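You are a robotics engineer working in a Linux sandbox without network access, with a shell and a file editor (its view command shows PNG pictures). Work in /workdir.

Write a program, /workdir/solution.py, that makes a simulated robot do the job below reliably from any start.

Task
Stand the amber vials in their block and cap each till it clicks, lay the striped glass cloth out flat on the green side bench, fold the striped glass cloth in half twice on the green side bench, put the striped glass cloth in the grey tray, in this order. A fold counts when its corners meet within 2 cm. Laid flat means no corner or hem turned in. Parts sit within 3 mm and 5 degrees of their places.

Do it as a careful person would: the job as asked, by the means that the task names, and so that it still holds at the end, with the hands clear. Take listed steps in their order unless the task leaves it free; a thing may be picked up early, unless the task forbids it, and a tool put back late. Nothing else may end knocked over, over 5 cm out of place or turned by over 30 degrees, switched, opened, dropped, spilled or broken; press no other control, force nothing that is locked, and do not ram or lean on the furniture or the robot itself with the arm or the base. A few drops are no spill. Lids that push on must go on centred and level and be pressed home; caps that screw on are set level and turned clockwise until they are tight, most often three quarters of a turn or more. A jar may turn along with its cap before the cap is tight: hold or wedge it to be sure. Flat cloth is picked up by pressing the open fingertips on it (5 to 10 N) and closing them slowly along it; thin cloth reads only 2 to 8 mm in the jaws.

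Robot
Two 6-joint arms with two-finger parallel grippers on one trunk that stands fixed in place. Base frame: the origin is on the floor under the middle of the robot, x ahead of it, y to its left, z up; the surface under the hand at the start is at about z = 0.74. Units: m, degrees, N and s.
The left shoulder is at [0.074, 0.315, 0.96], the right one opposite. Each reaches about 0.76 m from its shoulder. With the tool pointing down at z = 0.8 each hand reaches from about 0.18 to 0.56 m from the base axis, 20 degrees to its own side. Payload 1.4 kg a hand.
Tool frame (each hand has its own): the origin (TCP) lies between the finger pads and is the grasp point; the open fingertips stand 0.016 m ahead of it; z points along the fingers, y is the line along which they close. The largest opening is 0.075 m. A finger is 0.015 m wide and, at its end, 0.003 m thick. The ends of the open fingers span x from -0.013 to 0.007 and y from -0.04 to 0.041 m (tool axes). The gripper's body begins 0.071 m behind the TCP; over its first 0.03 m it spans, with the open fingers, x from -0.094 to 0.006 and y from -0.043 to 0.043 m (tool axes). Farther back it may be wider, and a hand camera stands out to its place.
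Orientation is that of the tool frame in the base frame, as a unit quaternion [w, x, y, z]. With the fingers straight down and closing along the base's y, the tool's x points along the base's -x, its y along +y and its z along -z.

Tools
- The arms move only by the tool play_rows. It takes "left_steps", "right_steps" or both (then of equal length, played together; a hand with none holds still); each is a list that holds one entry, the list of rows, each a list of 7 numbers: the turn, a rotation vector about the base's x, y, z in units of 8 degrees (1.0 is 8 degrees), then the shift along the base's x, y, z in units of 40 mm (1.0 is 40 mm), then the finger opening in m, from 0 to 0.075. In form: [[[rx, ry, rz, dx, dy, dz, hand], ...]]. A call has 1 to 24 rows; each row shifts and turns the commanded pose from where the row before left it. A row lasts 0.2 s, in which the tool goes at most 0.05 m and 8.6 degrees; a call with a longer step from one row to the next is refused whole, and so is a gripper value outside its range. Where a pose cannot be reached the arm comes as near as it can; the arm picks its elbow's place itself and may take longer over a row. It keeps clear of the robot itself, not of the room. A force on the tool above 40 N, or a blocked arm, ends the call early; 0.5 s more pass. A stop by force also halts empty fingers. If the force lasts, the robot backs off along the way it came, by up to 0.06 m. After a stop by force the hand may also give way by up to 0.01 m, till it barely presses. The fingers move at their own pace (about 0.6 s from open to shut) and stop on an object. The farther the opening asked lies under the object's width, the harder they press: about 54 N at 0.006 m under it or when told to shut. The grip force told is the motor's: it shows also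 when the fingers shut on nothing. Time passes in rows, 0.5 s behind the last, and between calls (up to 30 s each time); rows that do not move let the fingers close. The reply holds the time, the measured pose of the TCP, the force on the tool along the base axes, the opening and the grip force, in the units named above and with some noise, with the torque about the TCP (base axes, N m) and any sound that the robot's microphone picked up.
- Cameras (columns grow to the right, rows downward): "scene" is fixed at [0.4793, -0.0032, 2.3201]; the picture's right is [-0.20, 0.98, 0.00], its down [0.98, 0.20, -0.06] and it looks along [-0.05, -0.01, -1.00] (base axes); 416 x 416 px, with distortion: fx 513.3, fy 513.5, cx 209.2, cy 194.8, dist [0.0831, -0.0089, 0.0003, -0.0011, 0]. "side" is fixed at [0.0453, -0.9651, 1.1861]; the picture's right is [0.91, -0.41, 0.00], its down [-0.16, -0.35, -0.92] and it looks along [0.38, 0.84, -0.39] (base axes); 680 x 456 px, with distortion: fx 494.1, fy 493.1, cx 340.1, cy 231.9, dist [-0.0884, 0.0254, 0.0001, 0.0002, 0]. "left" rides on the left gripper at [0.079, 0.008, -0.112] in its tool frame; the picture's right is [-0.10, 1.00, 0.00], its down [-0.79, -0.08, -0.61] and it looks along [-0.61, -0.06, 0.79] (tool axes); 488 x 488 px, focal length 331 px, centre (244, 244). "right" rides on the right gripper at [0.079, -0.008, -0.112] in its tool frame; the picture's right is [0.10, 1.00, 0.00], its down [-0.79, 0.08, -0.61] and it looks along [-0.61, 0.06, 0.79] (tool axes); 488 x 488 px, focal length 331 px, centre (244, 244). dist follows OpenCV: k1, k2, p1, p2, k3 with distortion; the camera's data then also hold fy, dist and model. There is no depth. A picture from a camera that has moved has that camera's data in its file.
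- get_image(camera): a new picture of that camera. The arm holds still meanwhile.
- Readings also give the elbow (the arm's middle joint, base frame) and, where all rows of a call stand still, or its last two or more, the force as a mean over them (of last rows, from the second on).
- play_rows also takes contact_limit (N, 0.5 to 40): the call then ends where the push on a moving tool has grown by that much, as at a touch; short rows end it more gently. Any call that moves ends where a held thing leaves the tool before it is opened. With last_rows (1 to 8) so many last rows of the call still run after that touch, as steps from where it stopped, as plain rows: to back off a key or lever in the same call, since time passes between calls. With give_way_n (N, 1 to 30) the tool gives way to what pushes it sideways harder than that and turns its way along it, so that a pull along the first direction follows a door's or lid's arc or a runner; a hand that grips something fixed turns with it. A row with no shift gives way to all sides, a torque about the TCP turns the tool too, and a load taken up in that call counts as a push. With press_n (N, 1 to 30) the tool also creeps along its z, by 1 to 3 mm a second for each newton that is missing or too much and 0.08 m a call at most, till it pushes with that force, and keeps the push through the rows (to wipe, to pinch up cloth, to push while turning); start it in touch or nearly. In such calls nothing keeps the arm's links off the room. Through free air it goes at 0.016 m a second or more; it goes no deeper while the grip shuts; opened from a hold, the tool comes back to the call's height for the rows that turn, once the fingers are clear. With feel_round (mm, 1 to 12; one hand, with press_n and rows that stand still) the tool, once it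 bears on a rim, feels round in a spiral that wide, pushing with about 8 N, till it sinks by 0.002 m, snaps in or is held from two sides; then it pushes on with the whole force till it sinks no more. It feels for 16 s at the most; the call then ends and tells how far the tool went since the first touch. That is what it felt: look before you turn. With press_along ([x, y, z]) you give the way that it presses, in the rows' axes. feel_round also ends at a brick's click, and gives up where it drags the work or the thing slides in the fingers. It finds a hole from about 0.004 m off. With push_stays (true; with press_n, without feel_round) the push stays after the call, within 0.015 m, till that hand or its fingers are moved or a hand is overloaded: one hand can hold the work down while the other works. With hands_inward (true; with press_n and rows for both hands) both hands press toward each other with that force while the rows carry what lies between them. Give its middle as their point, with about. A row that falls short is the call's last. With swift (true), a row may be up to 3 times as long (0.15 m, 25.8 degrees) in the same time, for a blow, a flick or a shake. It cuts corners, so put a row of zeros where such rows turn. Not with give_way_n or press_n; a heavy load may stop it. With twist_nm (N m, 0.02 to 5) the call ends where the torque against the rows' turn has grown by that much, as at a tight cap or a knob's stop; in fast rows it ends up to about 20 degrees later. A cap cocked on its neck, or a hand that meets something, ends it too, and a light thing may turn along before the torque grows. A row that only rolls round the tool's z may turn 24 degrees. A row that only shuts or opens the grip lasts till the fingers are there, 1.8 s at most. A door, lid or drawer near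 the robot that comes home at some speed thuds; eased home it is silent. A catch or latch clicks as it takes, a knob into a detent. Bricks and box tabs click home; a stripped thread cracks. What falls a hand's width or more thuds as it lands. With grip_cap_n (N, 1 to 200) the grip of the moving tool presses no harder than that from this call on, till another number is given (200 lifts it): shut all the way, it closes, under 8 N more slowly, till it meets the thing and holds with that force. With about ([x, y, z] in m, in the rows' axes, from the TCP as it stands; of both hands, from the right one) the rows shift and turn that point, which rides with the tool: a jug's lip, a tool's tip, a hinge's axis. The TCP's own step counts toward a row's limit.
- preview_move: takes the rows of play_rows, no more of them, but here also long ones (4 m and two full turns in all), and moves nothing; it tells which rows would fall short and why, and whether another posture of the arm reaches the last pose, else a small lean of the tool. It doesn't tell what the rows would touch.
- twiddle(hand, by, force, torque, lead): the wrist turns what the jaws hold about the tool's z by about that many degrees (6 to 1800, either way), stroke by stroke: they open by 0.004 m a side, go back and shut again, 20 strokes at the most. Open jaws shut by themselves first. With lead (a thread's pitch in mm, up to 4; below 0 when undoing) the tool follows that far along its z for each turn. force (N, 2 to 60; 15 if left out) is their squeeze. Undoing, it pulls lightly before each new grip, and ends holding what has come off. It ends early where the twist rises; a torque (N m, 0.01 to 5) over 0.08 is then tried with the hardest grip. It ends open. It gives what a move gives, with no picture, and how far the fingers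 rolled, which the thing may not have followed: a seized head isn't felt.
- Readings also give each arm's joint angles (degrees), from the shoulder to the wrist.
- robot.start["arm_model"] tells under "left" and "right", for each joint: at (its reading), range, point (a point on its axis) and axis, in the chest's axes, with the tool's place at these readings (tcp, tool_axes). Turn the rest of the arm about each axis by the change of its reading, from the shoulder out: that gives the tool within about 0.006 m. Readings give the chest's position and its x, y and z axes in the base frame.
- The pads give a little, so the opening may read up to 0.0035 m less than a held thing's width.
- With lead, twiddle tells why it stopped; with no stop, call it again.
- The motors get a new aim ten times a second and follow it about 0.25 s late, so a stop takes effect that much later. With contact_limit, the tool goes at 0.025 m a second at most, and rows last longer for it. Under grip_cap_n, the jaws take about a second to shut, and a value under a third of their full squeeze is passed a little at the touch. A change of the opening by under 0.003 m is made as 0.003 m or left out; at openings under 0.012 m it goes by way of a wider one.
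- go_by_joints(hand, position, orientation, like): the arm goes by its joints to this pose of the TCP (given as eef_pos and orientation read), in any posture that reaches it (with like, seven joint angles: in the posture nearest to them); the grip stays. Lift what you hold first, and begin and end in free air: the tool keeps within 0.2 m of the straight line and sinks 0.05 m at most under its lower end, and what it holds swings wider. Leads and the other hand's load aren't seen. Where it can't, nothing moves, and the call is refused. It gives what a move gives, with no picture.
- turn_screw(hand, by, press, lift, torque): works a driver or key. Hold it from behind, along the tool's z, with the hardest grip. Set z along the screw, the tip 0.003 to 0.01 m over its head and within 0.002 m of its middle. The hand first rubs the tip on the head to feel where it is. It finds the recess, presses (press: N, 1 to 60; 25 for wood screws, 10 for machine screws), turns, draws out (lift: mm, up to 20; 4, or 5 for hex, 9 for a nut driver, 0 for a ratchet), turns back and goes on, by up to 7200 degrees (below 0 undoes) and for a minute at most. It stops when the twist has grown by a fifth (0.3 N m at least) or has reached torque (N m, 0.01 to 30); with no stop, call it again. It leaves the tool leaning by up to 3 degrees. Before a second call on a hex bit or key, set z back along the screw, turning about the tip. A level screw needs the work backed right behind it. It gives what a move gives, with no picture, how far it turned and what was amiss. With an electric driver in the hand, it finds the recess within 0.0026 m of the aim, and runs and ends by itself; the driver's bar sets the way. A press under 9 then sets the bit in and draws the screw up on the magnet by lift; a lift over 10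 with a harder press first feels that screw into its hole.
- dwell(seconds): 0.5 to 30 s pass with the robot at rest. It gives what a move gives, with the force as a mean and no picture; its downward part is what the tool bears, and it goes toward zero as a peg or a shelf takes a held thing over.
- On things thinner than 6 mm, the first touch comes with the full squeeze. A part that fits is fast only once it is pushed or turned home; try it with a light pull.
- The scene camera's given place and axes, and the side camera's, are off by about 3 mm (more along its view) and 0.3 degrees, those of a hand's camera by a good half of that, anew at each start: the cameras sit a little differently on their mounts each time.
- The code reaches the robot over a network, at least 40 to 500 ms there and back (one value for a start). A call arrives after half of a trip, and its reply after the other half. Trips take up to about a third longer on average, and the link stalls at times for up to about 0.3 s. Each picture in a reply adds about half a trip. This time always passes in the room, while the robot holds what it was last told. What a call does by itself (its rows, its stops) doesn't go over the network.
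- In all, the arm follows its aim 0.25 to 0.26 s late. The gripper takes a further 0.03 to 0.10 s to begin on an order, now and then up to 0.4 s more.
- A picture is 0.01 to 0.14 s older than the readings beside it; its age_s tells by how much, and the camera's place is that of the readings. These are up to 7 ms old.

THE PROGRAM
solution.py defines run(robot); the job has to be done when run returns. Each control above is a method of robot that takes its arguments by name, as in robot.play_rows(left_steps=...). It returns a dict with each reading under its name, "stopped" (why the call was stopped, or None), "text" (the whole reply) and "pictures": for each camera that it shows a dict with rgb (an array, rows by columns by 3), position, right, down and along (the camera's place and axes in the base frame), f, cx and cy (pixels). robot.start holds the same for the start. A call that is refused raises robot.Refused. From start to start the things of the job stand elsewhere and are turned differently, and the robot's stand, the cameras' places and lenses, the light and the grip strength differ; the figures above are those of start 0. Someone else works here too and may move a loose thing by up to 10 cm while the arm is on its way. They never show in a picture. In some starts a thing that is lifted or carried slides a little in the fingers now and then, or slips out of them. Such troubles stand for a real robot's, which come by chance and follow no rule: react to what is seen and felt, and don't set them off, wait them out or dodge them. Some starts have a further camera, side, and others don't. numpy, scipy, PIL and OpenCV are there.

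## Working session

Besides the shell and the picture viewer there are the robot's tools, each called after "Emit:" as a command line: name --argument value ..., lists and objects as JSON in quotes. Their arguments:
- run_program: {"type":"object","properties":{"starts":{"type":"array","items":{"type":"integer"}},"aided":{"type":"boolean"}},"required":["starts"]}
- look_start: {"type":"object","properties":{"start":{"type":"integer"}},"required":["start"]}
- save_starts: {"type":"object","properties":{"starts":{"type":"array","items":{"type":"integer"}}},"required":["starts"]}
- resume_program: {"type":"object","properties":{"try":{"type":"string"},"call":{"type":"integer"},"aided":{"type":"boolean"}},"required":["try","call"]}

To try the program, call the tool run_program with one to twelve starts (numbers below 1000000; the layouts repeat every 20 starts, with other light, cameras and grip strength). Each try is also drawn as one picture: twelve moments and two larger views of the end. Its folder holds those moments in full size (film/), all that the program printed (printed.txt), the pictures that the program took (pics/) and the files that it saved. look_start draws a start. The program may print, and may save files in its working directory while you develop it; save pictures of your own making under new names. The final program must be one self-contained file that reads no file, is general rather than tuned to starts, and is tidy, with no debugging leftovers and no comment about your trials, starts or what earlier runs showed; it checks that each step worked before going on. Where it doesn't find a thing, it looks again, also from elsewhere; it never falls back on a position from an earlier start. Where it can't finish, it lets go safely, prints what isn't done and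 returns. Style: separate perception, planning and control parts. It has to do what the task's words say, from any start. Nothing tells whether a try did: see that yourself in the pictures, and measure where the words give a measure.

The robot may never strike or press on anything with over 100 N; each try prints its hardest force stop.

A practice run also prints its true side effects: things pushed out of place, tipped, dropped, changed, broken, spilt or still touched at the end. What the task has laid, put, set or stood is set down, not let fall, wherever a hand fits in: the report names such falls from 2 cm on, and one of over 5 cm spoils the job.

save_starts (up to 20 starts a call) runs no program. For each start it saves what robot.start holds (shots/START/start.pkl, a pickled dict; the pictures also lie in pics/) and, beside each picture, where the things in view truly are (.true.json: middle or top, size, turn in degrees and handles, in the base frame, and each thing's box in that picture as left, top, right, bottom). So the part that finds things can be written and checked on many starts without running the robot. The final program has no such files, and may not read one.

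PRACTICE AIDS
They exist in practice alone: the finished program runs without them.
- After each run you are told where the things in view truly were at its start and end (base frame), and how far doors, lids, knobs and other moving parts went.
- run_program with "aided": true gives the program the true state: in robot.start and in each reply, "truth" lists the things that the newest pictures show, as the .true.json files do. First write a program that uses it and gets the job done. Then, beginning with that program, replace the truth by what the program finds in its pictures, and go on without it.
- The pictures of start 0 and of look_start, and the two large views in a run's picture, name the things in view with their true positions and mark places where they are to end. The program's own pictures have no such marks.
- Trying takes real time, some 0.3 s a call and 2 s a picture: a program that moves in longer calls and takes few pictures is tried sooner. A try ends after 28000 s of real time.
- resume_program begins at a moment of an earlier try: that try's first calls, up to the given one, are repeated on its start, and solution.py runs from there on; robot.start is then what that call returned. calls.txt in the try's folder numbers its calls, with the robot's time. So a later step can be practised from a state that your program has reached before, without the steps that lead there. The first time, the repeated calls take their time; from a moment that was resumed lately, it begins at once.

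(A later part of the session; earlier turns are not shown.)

View /workdir/dev/m0.png

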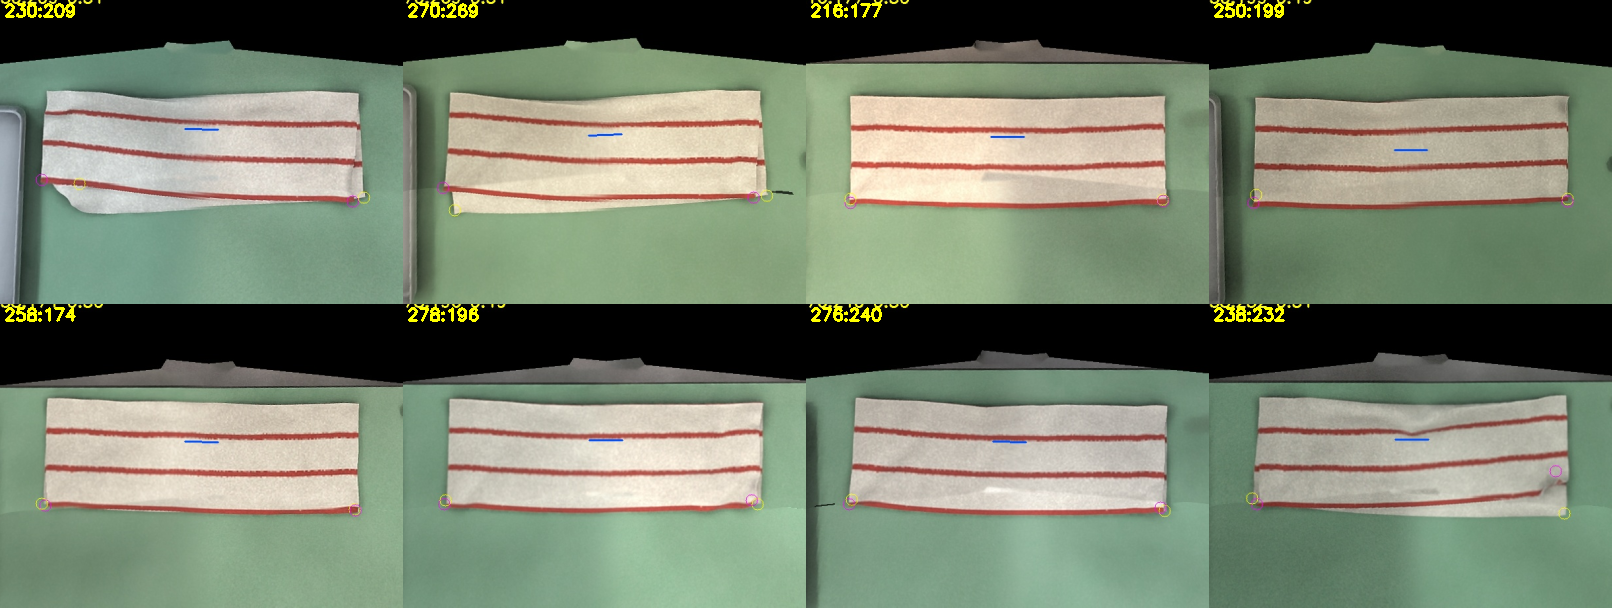

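```bash
cd /workdir; wc -l src/*.py src_023/*.py dev/x_log.py dev/e18.py dev/e17.py; cat dev/mk.sh; cat src/e_ucloth.py
```

```text
   213 src/a_geom.py
   165 src/b_cam.py
   220 src/b_survey.py
   146 src/b_things.py
   210 src/b_ucloth.py
   152 src/c_plan.py
   205 src/c_uplan.py
   165 src/d_ctrl.py
   147 src/d_ucloth.py
   373 src/e_job.py
   348 src/e_ucloth.py
   210 src_023/a_geom.py
   165 src_023/b_cam.py
   220 src_023/b_survey.py
   146 src_023/b_things.py
   210 src_023/b_ucloth.py
   152 src_023/c_plan.py
   213 src_023/c_uplan.py
   165 src_023/d_ctrl.py
   118 src_023/d_ucloth.py
   373 src_023/e_job.py
   331 src_023/e_ucloth.py
    87 dev/x_log.py
    61 dev/e18.py
    59 dev/e17.py
  4854 total
#!/bin/bash
# mk.sh exp [rundir]: builds solution.py for an experiment
cd /workdir
cat src/a_geom.py src/b_cam.py src/b_survey.py src/b_things.py $(ls src/b_u*.py src/[c-e]_*.py 2>/dev/null) dev/x_log.py > solution.py
if [ -n "$2" ]; then python3 - "$2" >> solution.py <<'PY'
import pickle,sys
s=pickle.load(open(sys.argv[1]+'/log.pkl','rb'))[0][2]
print('START0=',repr(pickle.dumps(s)))
PY
fi
cat dev/$1.py >> solution.py
python3 -m py_compile solution.py


# =====================================================================================================
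# The job: making room for the cloth
# =====================================================================================================

OPT = dict(cap=200.0, press=8.0, wide2=0.075, share=0.5, lean2=22, scoop_wide=0.045, roll=50, under=0.012, stay=1.0, lean3=25,
           lean1=22, wide1=0.05)


class Mover:
    """Slides the tray or the block along the bench, and back again."""

    def __init__(self, tips, mark, hand):
        self.tips, self.arms, self.model, self.hand = tips, tips.arms, tips.arms.model[hand], hand
        self.mark, self.home = mark, None
        if hand == "right":
            self.name, self.size, self.top = "tray", TRAY_SIZE, TRAY_TOP - 0.01
            self.handle, self.heading, self.width = vec(0, TRAY_SIZE[1] / 2 - 0.003, BENCH_Z + 0.012), 0.0, 0.003
        else:
            self.name, self.size, self.top = "block", BLOCK_SIZE, BLOCK_TOP
            self.handle, self.heading, self.width = vec(0, 0, BENCH_Z + 0.007), -90.0, BLOCK_SIZE[0]

    def rim(self):
        return self.mark.placed(rectangle(self.size, self.top, 0.01, 0.0)[0])

    def fits(self, view):
        view = copy.copy(view)
        view.clear = view.clear.copy()
        if self.name == "block":
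            hide_vials(view, self.mark)
        return self.mark.follow(view, (14, 8, 4, 2)) > 0.5

    def find(self):
        """Looks where it stands now."""
        mark, before = self.mark, self.mark.pose
        for turn in (0, 30, -30):
            pose = gaze(self.model, at_height(before, self.top), 0.2 + 0.8 * max(self.size), turn, 0, 130)
            if pose is None:
                continue
            self.tips.go({self.hand: pose})
            view = self.arms.picture(self.hand)
            for start in (before, None):
                mark.pose = find_box(view, self.size, self.top, range(-45, 46, 5))[1] if start is None else start
                if mark.pose is not None and self.fits(view):
                    note(self.name, mark.pose, turn, start is None)
                    return
        mark.pose = before
        raise Trouble("the %s was not found" % self.name)

    def slide(self, goal):
        arms, hand, wide = self.arms, self.hand, min(self.width + 0.027, OPEN)
        heading = nearest_heading(self.model, at_height((self.mark.pose + goal) / 2, BENCH_Z), self.heading)
        for tilt in range(0, 46, 5):
            poses = [(self.mark.placed(self.handle, (*pose, 0)) - R @ TIP, R) for pose in np.linspace(self.mark.pose, goal, 5)
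                     for R in [tool_axes(np.degrees(pose[2]) + heading, tilt)]]
            if min(self.model.margin(p + z * UP, R) for p, R in poses for z in (0, 0.07)) > 3:
                break
        else:
            raise Trouble("the %s is out of reach" % self.name)
        self.tips.go({hand: (poses[0][0] + 0.035 * UP, poses[0][1])}, wide)
        arms.settle(hand, within=0.002)
        stopped = arms.move(hand, *poses[0], speed=0.04)
        if not stopped and arms.pose(hand)[0][2] < poses[0][0][2] + 0.008:
            arms.send({hand: [(*arms.told[hand], opening) for opening in (*np.linspace(wide, self.width, 4), 0, 0)]}, grip_cap_n=200)
            note("  rim", arms.opening(hand))
            if arms.opening(hand) > max(self.width - 0.005, 0.0005):
                arms.through([{hand: pose} for pose in poses[1:]], speed=0.06)
            arms.relax(hand)
            arms.hold({hand: wide}, rows=2)
        arms.move(hand, *moved(self.model, arms.goal[hand], 0.07 * UP), speed=0.08)
        self.mark.pose = vec(*goal)

    def bring(self, goal):
        self.home = self.mark.pose if self.home is None else self.home
        for slack in (1.0, 1.0, 1.3, 1.6, 2.0):
            if norm((self.mark.pose - goal) / (0.015, 0.012, 0.08)) < slack:
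                return
            if slack < 2:
                self.slide(goal)
                self.find()
        raise Trouble("the %s could not be moved" % self.name)

    def put_back(self):
        if self.home is not None:
            self.find()
            self.bring(self.home)


# =====================================================================================================
# The job: the cloth
# =====================================================================================================

class ClothWork:
    """Spreads the cloth, folds it twice and puts it in the tray."""

    def __init__(self, place):
        self.arms, self.survey, self.models = place.arms, place.survey, place.models
        self.tips = Fingertips(self.arms)
        self.tray, self.block = Mover(self.tips, self.survey.tray, "right"), Mover(self.tips, self.survey.block, "left")
        self.edge = self.survey.bench.pose[0]
        self.centre = vec(max(self.edge + 0.025, 0.28) + CLOTH_WIDTH / 2, max(self.survey.ends[0] + 0.51, -0.04), BENCH_Z)

    def spot(self, ahead=0.0, left=0.0, height=0.0):
        """A point measured from the middle of the cloth's place."""
        return self.centre + (ahead, left, height)

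    def make_room(self):
        """Slides the block and the tray out of the cloth's place."""
        tray, block = self.survey.tray, self.survey.block
        left, right = self.centre[1] + 0.28, self.centre[1] - 0.345
        self.tips.park("left")
        if self.block.rim()[:, 1].min() < left - 0.01:
            self.block.find()
            self.block.bring(block.pose + (0, left + 0.005 - self.block.rim()[:, 1].min(), 0))
            self.tips.park("left")
        self.tray.find()
        goal = vec(max(self.edge + 0.18, 0.44), max(right - TRAY_SIZE[1] / 2, self.survey.ends[0] + 0.105), 0)
        if self.tray.rim()[:, 1].max() > goal[1] + TRAY_SIZE[1] / 2 + 0.01 or norm((tray.pose - goal) / (0.05, 0.1, 0.3)) > 1:
            self.tray.bring(goal)

    def room(self):
        posts = [(x, y, 0.026, VIAL_TOP) for x, y, _ in self.survey.block.placed(hole_centres())]
        return Room(posts + [(x, y, 0.004, TRAY_TOP) for x, y, _ in self.tray.rim()], self.survey)

    def nearer_hand(self, point):
        return min(HANDS, key=lambda hand: self.models[hand].distance(point))

    def views(self, targets, rest=1):
        """Pictures from above of {hand: point}."""
        poses = {h: gaze(self.models[h], p, 0.42, -self.models[h].radial(p), 0, 110) for h, p in targets.items()}
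        poses = {hand: pose for hand, pose in poses.items() if pose is not None}
        if poses:
            self.tips.go(poses)
            self.arms.hold(dict.fromkeys(poses, OPEN), rows=rest)
        return [self.arms.picture(hand) for hand in poses]

    def look(self, shift=0.0):
        """Maps the cloth, looking on where its outline runs out of sight or where it is not found."""
        views = [view for ahead, rest in ((-0.11, 7), (0.09, 1))
                 for view in self.views({h: self.spot(ahead, 0.17 * SIDE[h] + shift) for h in HANDS}, rest)]
        elsewhere = [at_height(self.survey.tray.pose, BENCH_Z), self.spot(0, 0.45), self.spot(-0.22), self.spot(0.25)]
        for _ in range(6):
            seen = ClothMap(views, self.survey)
            if not seen.found() or self.survey.tray.covers(seen.outline, TRAY_SIZE, 0.015).sum() > 25:
                seen = ClothMap(views, self.survey, in_tray=True)
            unseen = seen.unseen_rim() if seen.found() else []
            if seen.found() and len(unseen) < 8 or not seen.found() and not elsewhere:
                break
            target = unseen[len(unseen) // 2] if seen.found() else elsewhere.pop(0)
            hand = self.nearer_hand(target)
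            self.tips.park(other(hand))
            views += self.views({hand: target}, 4)
        show(seen, "look", views)
        if not seen.found():
            raise Trouble("the cloth was not found")
        return seen

    # ----- spreading -----

    def lay(self, paths, speed=0.2):
        """Takes the hanging cloth to the start of the paths, lets it come to rest and lays it."""
        self.tips.carry({h: shifted(path[0], 0.01 * UP) for h, path in paths.items()}, speed=0.12)
        self.arms.hold(dict.fromkeys(paths, 0.0), rows=4)
        self.tips.carry(*[dict(zip(paths, places)) for places in zip(*paths.values())][1:], speed=speed)

    def trail(self, hand):
        """Lets the cloth hang from one hand and lays it out in a line, so that its lowest corner shows."""
        tips, side, model = self.tips, SIDE[hand], self.models[hand]
        end = turned(model, self.centre + (0.11, 0.24 * side, 0), 0.0)
        for back in np.arange(0.2, -0.1, -0.02):
            way = end[:3] - vec(max(self.edge + 0.08, 0.3), self.centre[1] - back * side, BENCH_Z)
            path = plan_lay(end, unit(way), 0.55, norm(way))
            if reachable(model, path):
                break
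        tips.park(other(hand))
        tips.carry({hand: shifted(end, (0.4 - end[0], 0.1 * side - end[1], 0.4)) if tips.tip(hand)[2] > BENCH_Z + 0.2
                    else np.r_[at_height(tips.tip(hand), BENCH_Z + 0.3), tips.angles[hand][0], 0, 0]},
                   {hand: shifted(path[0], 0.11 * unit(way) + 0.02 * UP)})
        self.lay({hand: path})
        tips.release(hand)

    def hang(self, places, wide):
        """Pinches the cloth with one hand and trails it. Tells where that hand let go."""
        (hand,) = places
        self.tips.park(other(hand))
        self.tips.pinch(places, wide + 0.005)
        self.trail(hand)
        return at_height(self.tips.tip(hand), BENCH_Z)

    def pair(self, centre, apart, headings, tilt=0.0):
        return {h: turned(self.models[h], centre + SIDE[h] * apart / 2 * LEFT, headings[h], tilt) for h in HANDS}

    def stretch(self, height, headings):
        """Lifts the cloth with both hands and parts them until it is taut. Tells how far apart they then are."""
        tips, centre, apart = self.tips, self.spot(-0.03, 0, height), self.tips.apart() - 0.025
        between = (tips.tip("left") + tips.tip("right") + centre) / 3
        tips.carry({h: shifted(tips.place(h), 0.06 * UP + 0.008 * unit(between - tips.tip(h))) for h in HANDS},
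                   self.pair(centre, apart, headings))
        while tips.apart() > apart - 0.014 and apart < 0.6:
            apart += 0.025
            tips.carry(self.pair(centre, apart, headings))
        note("  taut %.3f %.3f" % (apart, tips.apart()))
        return tips.apart()

    def lay_down(self, ends, way, top, speed=0.2, lean=0.0):
        """Lays what hangs from the hands, with as long a run as the arms and the bench allow."""
        farthest = min(0.76, self.edge + BENCH_DEPTH - 0.05)
        for run in np.arange(top + 0.17, 0.1, -0.015):
            paths = {h: plan_lay(end, way, top, run, lean) for h, end in ends.items()}
            if all(0.21 < path[0][0] < farthest and reachable(self.models[h], [shifted(path[0], 0.01 * UP)] + path)
                   for h, path in paths.items()):
                break
        note("  lay", way[0], "top %.3f run %.3f" % (top, run))
        self.lay(paths, speed)

    def spread_by(self, grasp, places, wide):
        """Takes the cloth by two tips, stretches it and lays it so that it trails."""
        tips = self.tips
        tips.pinch(places, wide)
        headings = {h: places[h][3] + grasp.turn(h) for h in HANDS}
        apart = self.stretch(0.36 if grasp.side else 0.42, headings)
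        way = 1 if grasp.side < 0 else -1
        end = self.spot(way * (CLOTH_WIDTH / 2 - 0.02), 0.0 if grasp.side else -0.02)
        ends = self.pair(end, apart + 0.012 * abs(grasp.side), headings)
        self.lay_down(ends, way * AHEAD, 0.31 if grasp.side or apart < 0.5 else 0.26)
        if grasp.side:
            tips.smooth_out(HANDS, wide)
        else:
            tips.release(*HANDS)

    def spread(self, seen, shunned):
        """Works the cloth from a heap to a diagonal, from there to a long edge, and by its edges till it lies flat."""
        best, stale, diagonals, misses, held = 0.0, 0, 0, 0, None
        for step in range(30):
            quad = Quad(seen)
            tell_quad(quad)
            if quad.is_flat():
                return quad
            best, stale = max(best, seen.area), 0 if seen.area > best + 0.04 else stale + 1
            edges = [grasp for grasp in edge_grasps(seen) if stale < (7 if grasp.merit > 2 else 3)]
            pairs = far_grasps(seen) if diagonals < 2 and (step or seen.area > 0.4) else []
            choice, wide = None, 0.045 + 0.012 * (misses % 3)
            for grasps in (edges, pairs, single_grasps(seen, self.models, held)):
                choice = choice or plan_grasp(self.models, self.room(), grasps, shunned, 0.62 * wide)
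            if choice is None:
                raise Trouble("the cloth is out of reach")
            grasp, places = choice
            mark_places(places); vary("edge" if grasp.side else "pair" if len(places) > 1 else "hang", grasp)
            try:
                held = self.spread_by(grasp, places, wide) if len(places) > 1 else self.hang(places, wide)
                best, diagonals, misses, shunned = best * abs(grasp.side), (diagonals + 1) * (len(places) > 1 and not grasp.side), 0, []
            except Trouble as trouble:
                note("TROUBLE", trouble)
                misses, shunned = misses + 1, shunned + [tip.point for tip in grasp.tips.values()]
                self.let_go()
            seen = self.look()
        raise Trouble("the cloth could not be laid flat")

    # ----- folding and putting away -----

    def fold_lengthwise(self, quad):
        """Lifts the cloth by the middles of its short hems and lays it down doubled, the crease toward the robot."""
        tips, ends, wide = self.tips, quad.crease_line(), OPT["wide1"]
        left = unit(ends["left"] - ends["right"])
        places = {h: bench_place(self.models[h], ends[h] - 0.02 * SIDE[h] * left, bearing(-SIDE[h] * left)) for h in HANDS}
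        if any(place is None for place in places.values()):
            raise Trouble("the cloth's short hems are out of reach")
        mark_places(places); note("  midline", [np.round(ends[h][:2] * 1e3).tolist() for h in HANDS])
        tips.pinch(places, wide)
        hang, apart = (CLOTH_WIDTH - wide) / 2, norm((places["left"] - places["right"])[:3]) + 0.004
        crease = vec(max(self.edge + 0.03, 0.3), self.centre[1], BENCH_Z)
        ends = self.pair(crease, apart, {h: -90 * SIDE[h] for h in HANDS}, PINCH_TILT)
        tips.carry({h: shifted(tips.place(h), (hang + 0.02) * UP) for h in HANDS}, speed=0.1)
        truth("turned", None)
        self.lay_down(ends, -AHEAD, hang + 0.008, 0.12, OPT["lean1"])
        tips.release(*HANDS)

    def lift_middle(self, quad, height):
        tips, hand = self.tips, "right"
        (left, _), (right, _) = quad.end(1, OPT["share"]), quad.end(-1, OPT["share"])
        place = bench_place(self.models[hand], (left + right) / 2, bearing(left - right) - 90)
        if place is None:
            raise Trouble("the cloth's middle is out of reach")
        mark_places({0: place}); note("  middle", np.round(place, 3))
        tips.park("left")
        tips.pinch({hand: place}, OPT["wide2"], OPT["press"])
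        tips.carry({hand: shifted(place, height * UP)}, speed=0.1)
        note("  up", np.round(tips.tip(hand) * 1e3), self.arms.opening(hand)); truth("up", hand)
        return place

    def lay_packet(self, hang, tilt, lean):
        end = vec(self.centre[0] - 0.06, max(self.tray.rim()[:, 1].max() + 0.13, -0.2), BENCH_Z, 0, tilt, 0)
        self.lay_down({"right": end}, -LEFT, hang + 0.008, 0.12, lean)
        truth("laid", "right")
        self.tips.release("right")

    def fold_across(self, quad):
        """Lifts the doubled cloth by its middle and lays it down doubled again, the new crease to the right."""
        hang = (CLOTH_LENGTH - OPT["wide2"]) / 2
        place = self.lift_middle(quad, hang + 0.02)
        self.lay_packet(hang, place[4], OPT["lean2"])

    def draw_out(self, quad):
        ends = {h: quad.end(SIDE[h]) for h in HANDS}
        places = {h: bench_place(self.models[h], point + 0.045 * inward, bearing(inward)) for h, (point, inward) in ends.items()}
        self.tips.draw_apart(places, max(CLOTH_LENGTH - norm(ends["left"][0] - ends["right"][0]), 0) / 2 + 0.01)

    def lift_packet(self, quad):
        tips, scoop = self.tips, Scoop(self.models["right"], *quad.end(-1))
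        tips.park("left")
        tips.scoop("right", scoop)
        mark_places({0: scoop.place})
        tips.carry({"right": shifted(tips.place("right"), 0.06 * scoop.inward + 0.23 * UP) * (1, 1, 1, 1, 0, 0)}, speed=0.12)
        note("  up", np.round(tips.tip("right") * 1e3), self.arms.opening("right")); truth("up", "right")

    def stow(self, quad):
        """Takes the folded cloth by its last crease and draws it over the tray's rim into the tray."""
        tips, tray = self.tips, self.survey.tray
        self.tray.find()
        self.lift_packet(quad)
        heading = np.degrees(tray.pose[2]) - 90
        path = [vec(*tray.placed((along, -0.008, BENCH_Z + height)), heading, 0, share * OPT["lean3"])
                for along, height, share in ((0.2, 0.28, 0), (0.2, 0.245, 0), (0.08, 0.18, 0), (-0.03, 0.09, 0.6), (-0.112, 0.02, 1))]
        tips.carry({"right": path[0]}, speed=0.12)
        truth("carried", "right")
        tips.carry(*[{"right": place} for place in path[1:]], speed=0.1)
        truth("laid", "right")
        tips.release("right")

    def let_go(self):
        """After a step that did not work: lays down what is held, and frees the hands."""
        arms, tips = self.arms, self.tips
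        holders, shut = [hand for hand in HANDS if tips.holds(hand)], [hand for hand in HANDS if arms.jaws[hand] == 0]
        try:
            if holders and max(tips.tip(hand)[2] for hand in holders) < BENCH_Z + 0.05:
                tips.smooth_out(shut, 0.05)
            elif len(holders) == 1:
                self.trail(holders[0])
            elif holders:
                pairs = [self.pair(self.spot(ahead, 0, height), max(tips.apart() - 0.02, 0.24), dict.fromkeys(HANDS, 0.0))
                         for ahead, height in ((-0.07, 0.35), (0.1, 0.015))]
                tips.carry(*pairs)
        except Trouble as trouble:
            note("TROUBLE in let_go", trouble)
        low = [hand for hand in HANDS if arms.jaws[hand] == 0]
        if low:
            tips.release(*low)
```

```bash
cd /workdir; cat src/c_uplan.py; cat src/d_ucloth.py
```

```text
# =====================================================================================================
# Planning: holding cloth. A place is (x, y, z, heading, tilt, roll) of a hand's fingertips.
# =====================================================================================================

TIP = vec(0.003, 0.0, 0.016)
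AHEAD, LEFT = vec(1, 0, 0), vec(0, 1, 0)
SIDE = {"left": 1.0, "right": -1.0}
MOST_TWIST, PINCH_TILT = 108.0, 18.0


def other(hand):
    return HANDS[1 - HANDS.index(hand)]


def shifted(place, by):
    return place + np.r_[by, 0, 0, 0]


def least_angle(model, tip, axes_at, most):
    """The smallest angle at which the arm reaches the tip with these axes, or None."""
    def reached(angle):
        R = axes_at(angle)
        return model.margin(tip - R @ TIP, R) > 3

    good = next((angle for angle in sorted(range(-30, most + 1, 5), key=abs) if reached(angle)), None)
    if good:
        bad = good - 5 * np.sign(good)
        for _ in range(4):
            good, bad = ((good + bad) / 2, bad) if reached((good + bad) / 2) else (good, (good + bad) / 2)
    return good


def bench_place(model, point, heading, tilt=None, roll=0.0):
    """The place on this point with a tilt as near to the wished one as the arm reaches, or None.

    Tilted fingertips catch cloth better, but close to the robot the wrist has no room for that."""
    tilt = np.interp(point[0], (0.25, 0.31), (0, PINCH_TILT)) if tilt is None else tilt
    beyond = at_height(point + 0.012 * direction(model.radial(point)), BENCH_Z + 0.02)
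    extra = least_angle(model, beyond, lambda angle: tool_axes(heading, tilt + angle, roll), int(50 - tilt))
    return None if extra is None else vec(*point[:3], heading, tilt + extra, roll)


def nearest_heading(model, point, heading):
    """The heading or its opposite, whichever twists the wrist less."""
    return model.radial(point) + wrap(2 * (heading - model.radial(point))) / 2


def leaning(model, tip, axes):
    """The pose with the fingertips here and these axes, but leaning away from the arm's base as far as it must."""
    axis = np.cross(direction(model.radial(tip)), UP)

    def axes_at(angle):
        return rot(np.radians(angle) * axis) @ axes

    angle = least_angle(model, tip, axes_at, 45 if tip[2] < BENCH_Z + 0.04 else 100)
    return None if angle is None else (tip - axes_at(angle) @ TIP, axes_at(angle))


def carry_pose(model, place):
    return leaning(model, place[:3], tool_axes(*place[3:]))


def moved(model, pose, by):
    """The pose shifted by so much, leaning if it must."""
    p, R = pose
    return leaning(model, p + R @ TIP + by, R) or (p + by, R)


def turned(model, point, heading, tilt=0.0):
    """The place at this point whose heading is as near to the given one as the wrist allows."""
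    radial = model.radial(point)
    return vec(*point, radial + np.clip(heading - radial, -MOST_TWIST, MOST_TWIST), tilt, 0)


def reachable(model, places):
    return all(carry_pose(model, place) is not None for a, b in zip(places, places[1:]) for place in np.linspace(a, b, 4))


def plan_carry(model, start, stops, counts):
    """Poses from the start pose through the places, with so many rows from each to the next; None if out of reach."""
    places = np.vstack([np.linspace(a, b, count + 1)[1:] for a, b, count in zip(stops, stops[1:], counts)])
    poses = [carry_pose(model, place) for place in np.vstack([stops[0], places])]
    if any(pose is None for pose in poses):
        return None
    first = rotvec(start[1] @ poses[0][1].T)
    fade = min(1 + np.degrees(norm(first)) / 5, len(places))
    axes = [rot(first * max(1 - row / fade, 0)) @ R for row, (_, R) in enumerate(poses)][1:]
    return [(place[:3] - R @ TIP, R) for place, R in zip(places, axes)]


def plan_pinch(model, room, point, wish, turn=0.0):
    """(cost, place) for a pinch at the point that closes about across the wished heading and is then turned by so much."""
    cloud, best = hand_cloud(model, 0.06), (np.inf, None)
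    for change, flip in ((change, flip) for change in sorted(range(-90, 91, 15), key=abs) for flip in (0, 180)):
        twist = wrap(wish + change + flip - model.radial(point))
        cost = (change / 30) ** 2 + abs(twist) / 300 + max(abs(twist) - 100, abs(twist + turn) - 100, 0) / 20
        place = bench_place(model, point, model.radial(point) + twist) if cost < best[0] else None
        if place is not None and point[0] - 0.022 * abs(direction(place[3])[1]) > room.wall - BENCH_DEPTH + 0.003:
            gap = room.clearance(point + (cloud - TIP) @ tool_axes(*place[3:]).T)
            cost += abs(place[4] - PINCH_TILT) / 25 + (3 * max(1 - gap / 0.01, 0)) ** 2
            best = (cost, place) if cost < best[0] else best
    return best


class Scoop:
    """A flat grip on a crease: the hand lies on its side, and the lower fingertip goes under the crease's bulge."""

    def __init__(self, model, edge, inward):
        self.wide, self.inward = OPT["scoop_wide"], inward
        heading, roll = bearing(inward) - 90, OPT["roll"]
        half = (self.wide / 2 + 0.003) * tool_axes(heading, 0, roll)[:, 1]
        self.place = bench_place(model, edge + OPT["under"] * inward + half, heading, 0.0, roll)
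        self.drift = -OPT["stay"] * half


def plan_lay(end, way, top, run, lean=0.0):
    """Places for laying what hangs from this height, as the fingertips go so far along the way to the end.

    The path is shallowest where the cloth touches down, so that its hem trails and does not curl under."""
    roll = lean * np.sign(np.cross(way, direction(end[3]))[2])
    return [shifted(end, height * UP - back * way) + (0, 0, 0, 0, 0, share * roll) for back, height, share in
            ((run, top, 0), (0.55 * run + 0.014, 0.64 * top + 0.01, 0), (0.03, 0.027, 0.9), (0, 0.008 + 0.0002 * lean, 1))]


def exact_pose(place):
    R = tool_axes(*place[3:])
    return place[:3] - R @ TIP, R


def arm_gap(models, places):
    """The least distance between the two arms with the fingertips at these places or close over them."""
    gaps = []
    for height in (0.0, 0.06):
        left, right = (models[h].balls(*exact_pose(shifted(places[h], height * UP))) for h in HANDS)
        gaps.append((np.linalg.norm(left[:, None, :3] - right[:, :3], axis=2) - left[:, 3:] - right[:, 3]).min())
    return min(gaps)


# =====================================================================================================
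# Planning: where to take the cloth next in order to spread it
# =====================================================================================================

class Grasp:
    """Tips of the cloth to be pinched, {hand: tip}. For a long edge, side is 1 if the cloth lies beyond it, else -1."""

    def __init__(self, merit, tips, side=0):
        self.merit, self.tips, self.side = merit, tips, side

    def turn(self, hand):
        """How far the hand must turn, after the pinch, for the cloth to hang untwisted from left to right."""
        tip, across = self.tips[hand], self.tips[other(hand)].point - self.tips[hand].point
        return wrap(-90 * SIDE[hand] - bearing(tip.long if self.side and tip.is_corner() and tip.long @ across > 0 else across))


def tip_pairs(seen):
    return [dict(left=a, right=b) for a in seen.tips for b in seen.tips if a.point[1] - b.point[1] > 0.2]


def edge_grasps(seen):
    """The long edges that show: by two like corners, or by a corner and the tip toward which its hem runs."""
    for tips in tip_pairs(seen):
        corner, end = sorted(tips.values(), key=lambda tip: -tip.match)
        way, length = unit(end.point - corner.point), norm(end.point - corner.point)
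        if not corner.is_corner() or not 0.28 < length < 0.505:
            continue
        across = np.cross(unit(tips["left"].point - tips["right"].point), UP)
        side = np.sign((corner.short - corner.long * (corner.short @ way)) @ across)
        hem = max(seen.shows_hem(corner.point, end.point, side * across),
                  seen.shows_hem(corner.point, corner.point + 0.33 * corner.long, corner.short) - 0.2)
        askew = np.degrees(np.arccos(np.clip(corner.long @ way, -1, 1)))
        if end.is_corner() and end.red_hem == corner.red_hem and end.long @ way < 0 and askew < 60 and hem > 0.1:
            yield Grasp(1 + corner.match + 2 * end.match + hem / 2 - 2 * abs(length - CLOTH_LENGTH), tips, side)
        elif end.match < 0.8 and askew < 25 and hem > 0.4 and length > 0.34:
            yield Grasp(corner.match + hem - 5 * abs(length - CLOTH_LENGTH) - askew / 50, tips, side)


def far_grasps(seen):
    """Pairs of tips that lie far apart."""
    return [Grasp(10 * length + 0.4 * sum(tip.is_corner() for tip in tips.values()), tips) for tips in tip_pairs(seen)
            for length in [norm(tips["left"].point - tips["right"].point)] if length > 0.32]


def single_grasps(seen, models, last):
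    """Single tips: corners and those that stick out far, but not the one that was held last."""
    middle = seen.cells.mean(axis=0)
    return [Grasp(10 * norm(tip.point - (middle if last is None else last)) + tip.is_corner(), {hand: tip})
            for tip in seen.tips for hand in [min(HANDS, key=lambda hand: models[hand].distance(tip.point))]]


def plan_grasp(models, room, grasps, shunned, depth):
    """(grasp, {hand: place}) for the best of the grasps that the hands can make, or None."""
    def worth(grasp):
        return grasp.merit - sum(norm(tip.point - point) < 0.025 for tip in grasp.tips.values() for point in shunned) / 2

    best = (-np.inf, None)
    for grasp in sorted(grasps, key=worth, reverse=True)[:8]:
        if worth(grasp) > best[0]:
            plans = {hand: plan_pinch(models[hand], room, tip.point + depth * tip.inward, bearing(tip.inward),
                                      grasp.turn(hand) if len(grasp.tips) > 1 else 0.0) for hand, tip in grasp.tips.items()}
            places, cost = {hand: plan[1] for hand, plan in plans.items()}, sum(plan[0] for plan in plans.values())
            if cost < 25 and (len(places) == 1 or arm_gap(models, places) > 0.012) and worth(grasp) - cost / 15 > best[0]:
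                best = (worth(grasp) - cost / 15, (grasp, places))
    return best[1]


class Fingertips:
    """Pinches cloth, carries it and lets it go."""

    def __init__(self, arms):
        self.arms, self.angles = arms, {hand: np.zeros(3) for hand in HANDS}

    def place(self, hand):
        p, R = self.arms.goal[hand]
        return vec(*(p + R @ TIP), *self.angles[hand])

    def tip(self, hand):
        p, R = self.arms.pose(hand)
        return p + R @ TIP

    def apart(self):
        return norm(self.tip("left") - self.tip("right"))

    def holds(self, hand):
        return self.arms.jaws[hand] == 0 and self.arms.opening(hand) > 0.0002

    def through(self, stations, speed):
        stopped = self.arms.through(stations, speed=speed)
        if stopped:
            raise Trouble("the hands were stopped: " + stopped)

    def go(self, poses, jaws=OPEN):
        """Takes empty hands to {hand: pose}, well above all that is on the bench."""
        arms, height = self.arms, BENCH_Z + 0.12

        def high(hand, pose):
            return pose if pose[0][2] > height - 0.01 else moved(arms.model[hand], pose, (height - pose[0][2]) * UP)

        stations = [{h: high(h, arms.goal[h]) for h in poses if arms.goal[h][0][2] <= height - 0.01},
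                    {h: (*high(h, pose), jaws) for h, pose in poses.items()},
                    {h: pose for h, pose in poses.items() if pose[0][2] <= height - 0.01}]
        self.through([station for station in stations if station], 0.22)

    def park(self, *hands):
        self.go({hand: lookout(self.arms.model[hand], 45, 45) for hand in hands})

    def carry(self, *stops, speed=0.15):
        """Moves hands that hold the cloth through stops, each {hand: place}."""
        arms, hands = self.arms, list(stops[0])
        places = {h: np.array([self.place(h)] + [stop[h] for stop in stops]) for h in hands}
        steps = [np.diff(places[h], axis=0) for h in hands]
        seconds = np.max([np.maximum(np.linalg.norm(s[:, :3], axis=1) / speed, np.linalg.norm(s[:, 3:], axis=1) / 35)
                          for s in steps], axis=0)
        counts = np.maximum(np.ceil(seconds / ROW_TIME), 1).astype(int)
        poses = {h: plan_carry(arms.model[h], arms.goal[h], places[h], counts) for h in hands}
        if any(track is None for track in poses.values()):
            note(places)
            raise Trouble("a place is out of reach")
        self.angles.update({h: places[h][-1, 3:] for h in hands})
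        stopped = arms.follow({h: [(p, R, 0.0) for p, R in poses[h]] for h in hands})
        if stopped:
            raise Trouble("the hands were stopped: " + stopped)
        if not all(map(self.holds, hands)):
            raise Trouble("the cloth slipped out of the fingers")

    def over(self, places, height):
        """The poses at this height over {hand: place}."""
        poses = {h: exact_pose(place) for h, place in places.items()}
        return {h: (p + height * UP, R) if height < 0.021 else moved(self.arms.model[h], (p, R), height * UP)
                for h, (p, R) in poses.items()}

    def hover(self, places, wide):
        """Brings the open fingertips close over {hand: place}."""
        self.go(self.over(places, 0.05), wide)
        self.through([self.over(places, 0.015)], 0.1)
        self.arms.settle(*places, within=0.002)

    def rub(self, places, first, last, newtons, sweep=0 * UP):
        """Presses the fingertips down, slowly changes their opening, and lifts them a little.

        Two hands meanwhile move along the line between them, so that they neither pull nor push the cloth there."""
        arms, drift = self.arms, dict.fromkeys(places, sweep)
        for hand in places if len(places) > 1 else ():
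            way = unit((places[other(hand)] - places[hand])[:3])
            drift[hand] = (first - last) / 2 * abs(direction(places[hand][3] + 90) @ way) * way
        self.through([self.over(places, -0.001)], 0.04)
        arms.push({h: -newtons * UP for h in places}, rows=2)
        note("  pressed", *[(h[0], np.round((self.tip(h) - places[h][:3]) * 1e3), np.round(places[h][3:5]), float(arms.force(h)[2]), round(float(arms.reading[h + '_ft_torque'] @ direction(places[h][3])), 2)) for h in places])
        parts = np.r_[np.linspace(0, 1, int(abs(last - first) / 0.007) + 2)[1:], 1, 1, 1, 1]
        if arms.send({h: [(arms.told[h][0] + s * drift[h], arms.told[h][1], first + s * (last - first)) for s in parts] for h in places},
                     grip_cap_n=max(OPT["cap"], 1.4 * newtons)):
            arms.push({h: -newtons * UP for h in places}, rows=2)
            arms.hold({h: last for h in places}, rows=4)
        closed(self, places, last)
        self.through([self.over({h: shifted(place, drift[h]) for h, place in places.items()}, 0.02)], 0.06)
        self.angles.update({h: place[3:] for h, place in places.items()})

    def pinch(self, places, wide, newtons=8.0, sweep=0 * UP):
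        self.hover(places, wide)
        self.rub(places, wide, 0.0, newtons, sweep)
        note("  lifted", *[(h[0], self.arms.opening(h)) for h in places])
        if not all(map(self.holds, places)):
            raise Trouble("the fingers did not catch the cloth")

    def scoop(self, hand, scoop):
        """Slides one fingertip along the bench under a crease, and shuts the other on it."""
        arms, place, wide = self.arms, scoop.place, scoop.wide
        if place is None:
            raise Trouble("the cloth's crease is out of reach")
        before = {hand: shifted(place, -0.028 * scoop.inward)}
        self.hover(before, wide)
        self.through([self.over(before, 0.001)], 0.04)
        arms.push({hand: -3 * UP}, rows=2)
        p, R = arms.told[hand]
        track = [(p + s * 0.028 * scoop.inward, R, wide) for s in (0.25, 0.5, 0.75, 1, 1)]
        track += [(track[-1][0] + s * scoop.drift, R, (1 - s) * wide) for s in (0.15, 0.3, 0.45, 0.6, 0.8, 1, 1, 1, 1)]
        arms.send({hand: track[:5]})
        note("  under", np.round((self.tip(hand) - place[:3]) * 1e3), np.round(place[3:]), arms.force(hand)); truth("under", hand)
        arms.send({hand: track[5:]}, grip_cap_n=OPT["cap"])
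        note("  shut", np.round((self.tip(hand) - place[:3]) * 1e3), arms.opening(hand))
        self.through([self.over({hand: shifted(place, scoop.drift)}, 0.02)], 0.06)
        self.angles[hand] = place[3:]
        note("  lifted", arms.opening(hand))
        if not self.holds(hand):
            raise Trouble("the fingers did not catch the cloth")

    def draw_apart(self, places, by):
        """Presses both hands' open fingertips on the cloth and draws them apart, each by so much."""
        arms = self.arms
        self.hover(places, 0.06)
        self.through([self.over(places, -0.001)], 0.04)
        arms.push({h: -5 * UP for h in places}, rows=2)
        ways = {h: by * unit((places[h] - places[other(h)])[:3]) for h in places}
        parts = np.r_[np.linspace(0, 1, int(by / 0.01) + 2)[1:], 1]
        arms.send({h: [(arms.told[h][0] + s * ways[h], arms.told[h][1], 0.06) for s in parts] for h in places})
        note("  drawn", by, [np.round((self.tip(h) - places[h][:3] - ways[h]) * 1e3) for h in places])
        self.through([self.over({h: vec(*at_height(self.tip(h), BENCH_Z), *places[h][3:]) for h in places}, 0.02)], 0.06)

    def smooth_out(self, hands, wide):
        """Lets go of cloth that is held just over the bench, and draws out the pleat that the pinch made."""
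        places = {h: bench_place(self.arms.model[h], at_height(self.place(h), BENCH_Z), *self.angles[h][:2]) for h in hands}
        if any(place is None for place in places.values()):
            return self.release(*hands)
        self.through([self.over(places, 0.008)], 0.06)
        self.rub(places, 0.0, wide, 5.0)

    def release(self, *hands):
        """Opens the fingers and draws them back."""
        arms = self.arms
        arms.send({h: [(*arms.told[h], opening) for opening in (0.008, 0.016, 0.025)] for h in hands})
        arms.through([{h: moved(arms.model[h], arms.goal[h], 0.02 * UP - 0.035 * arms.goal[h][1][:, 2]) for h in hands}], speed=0.1)
```

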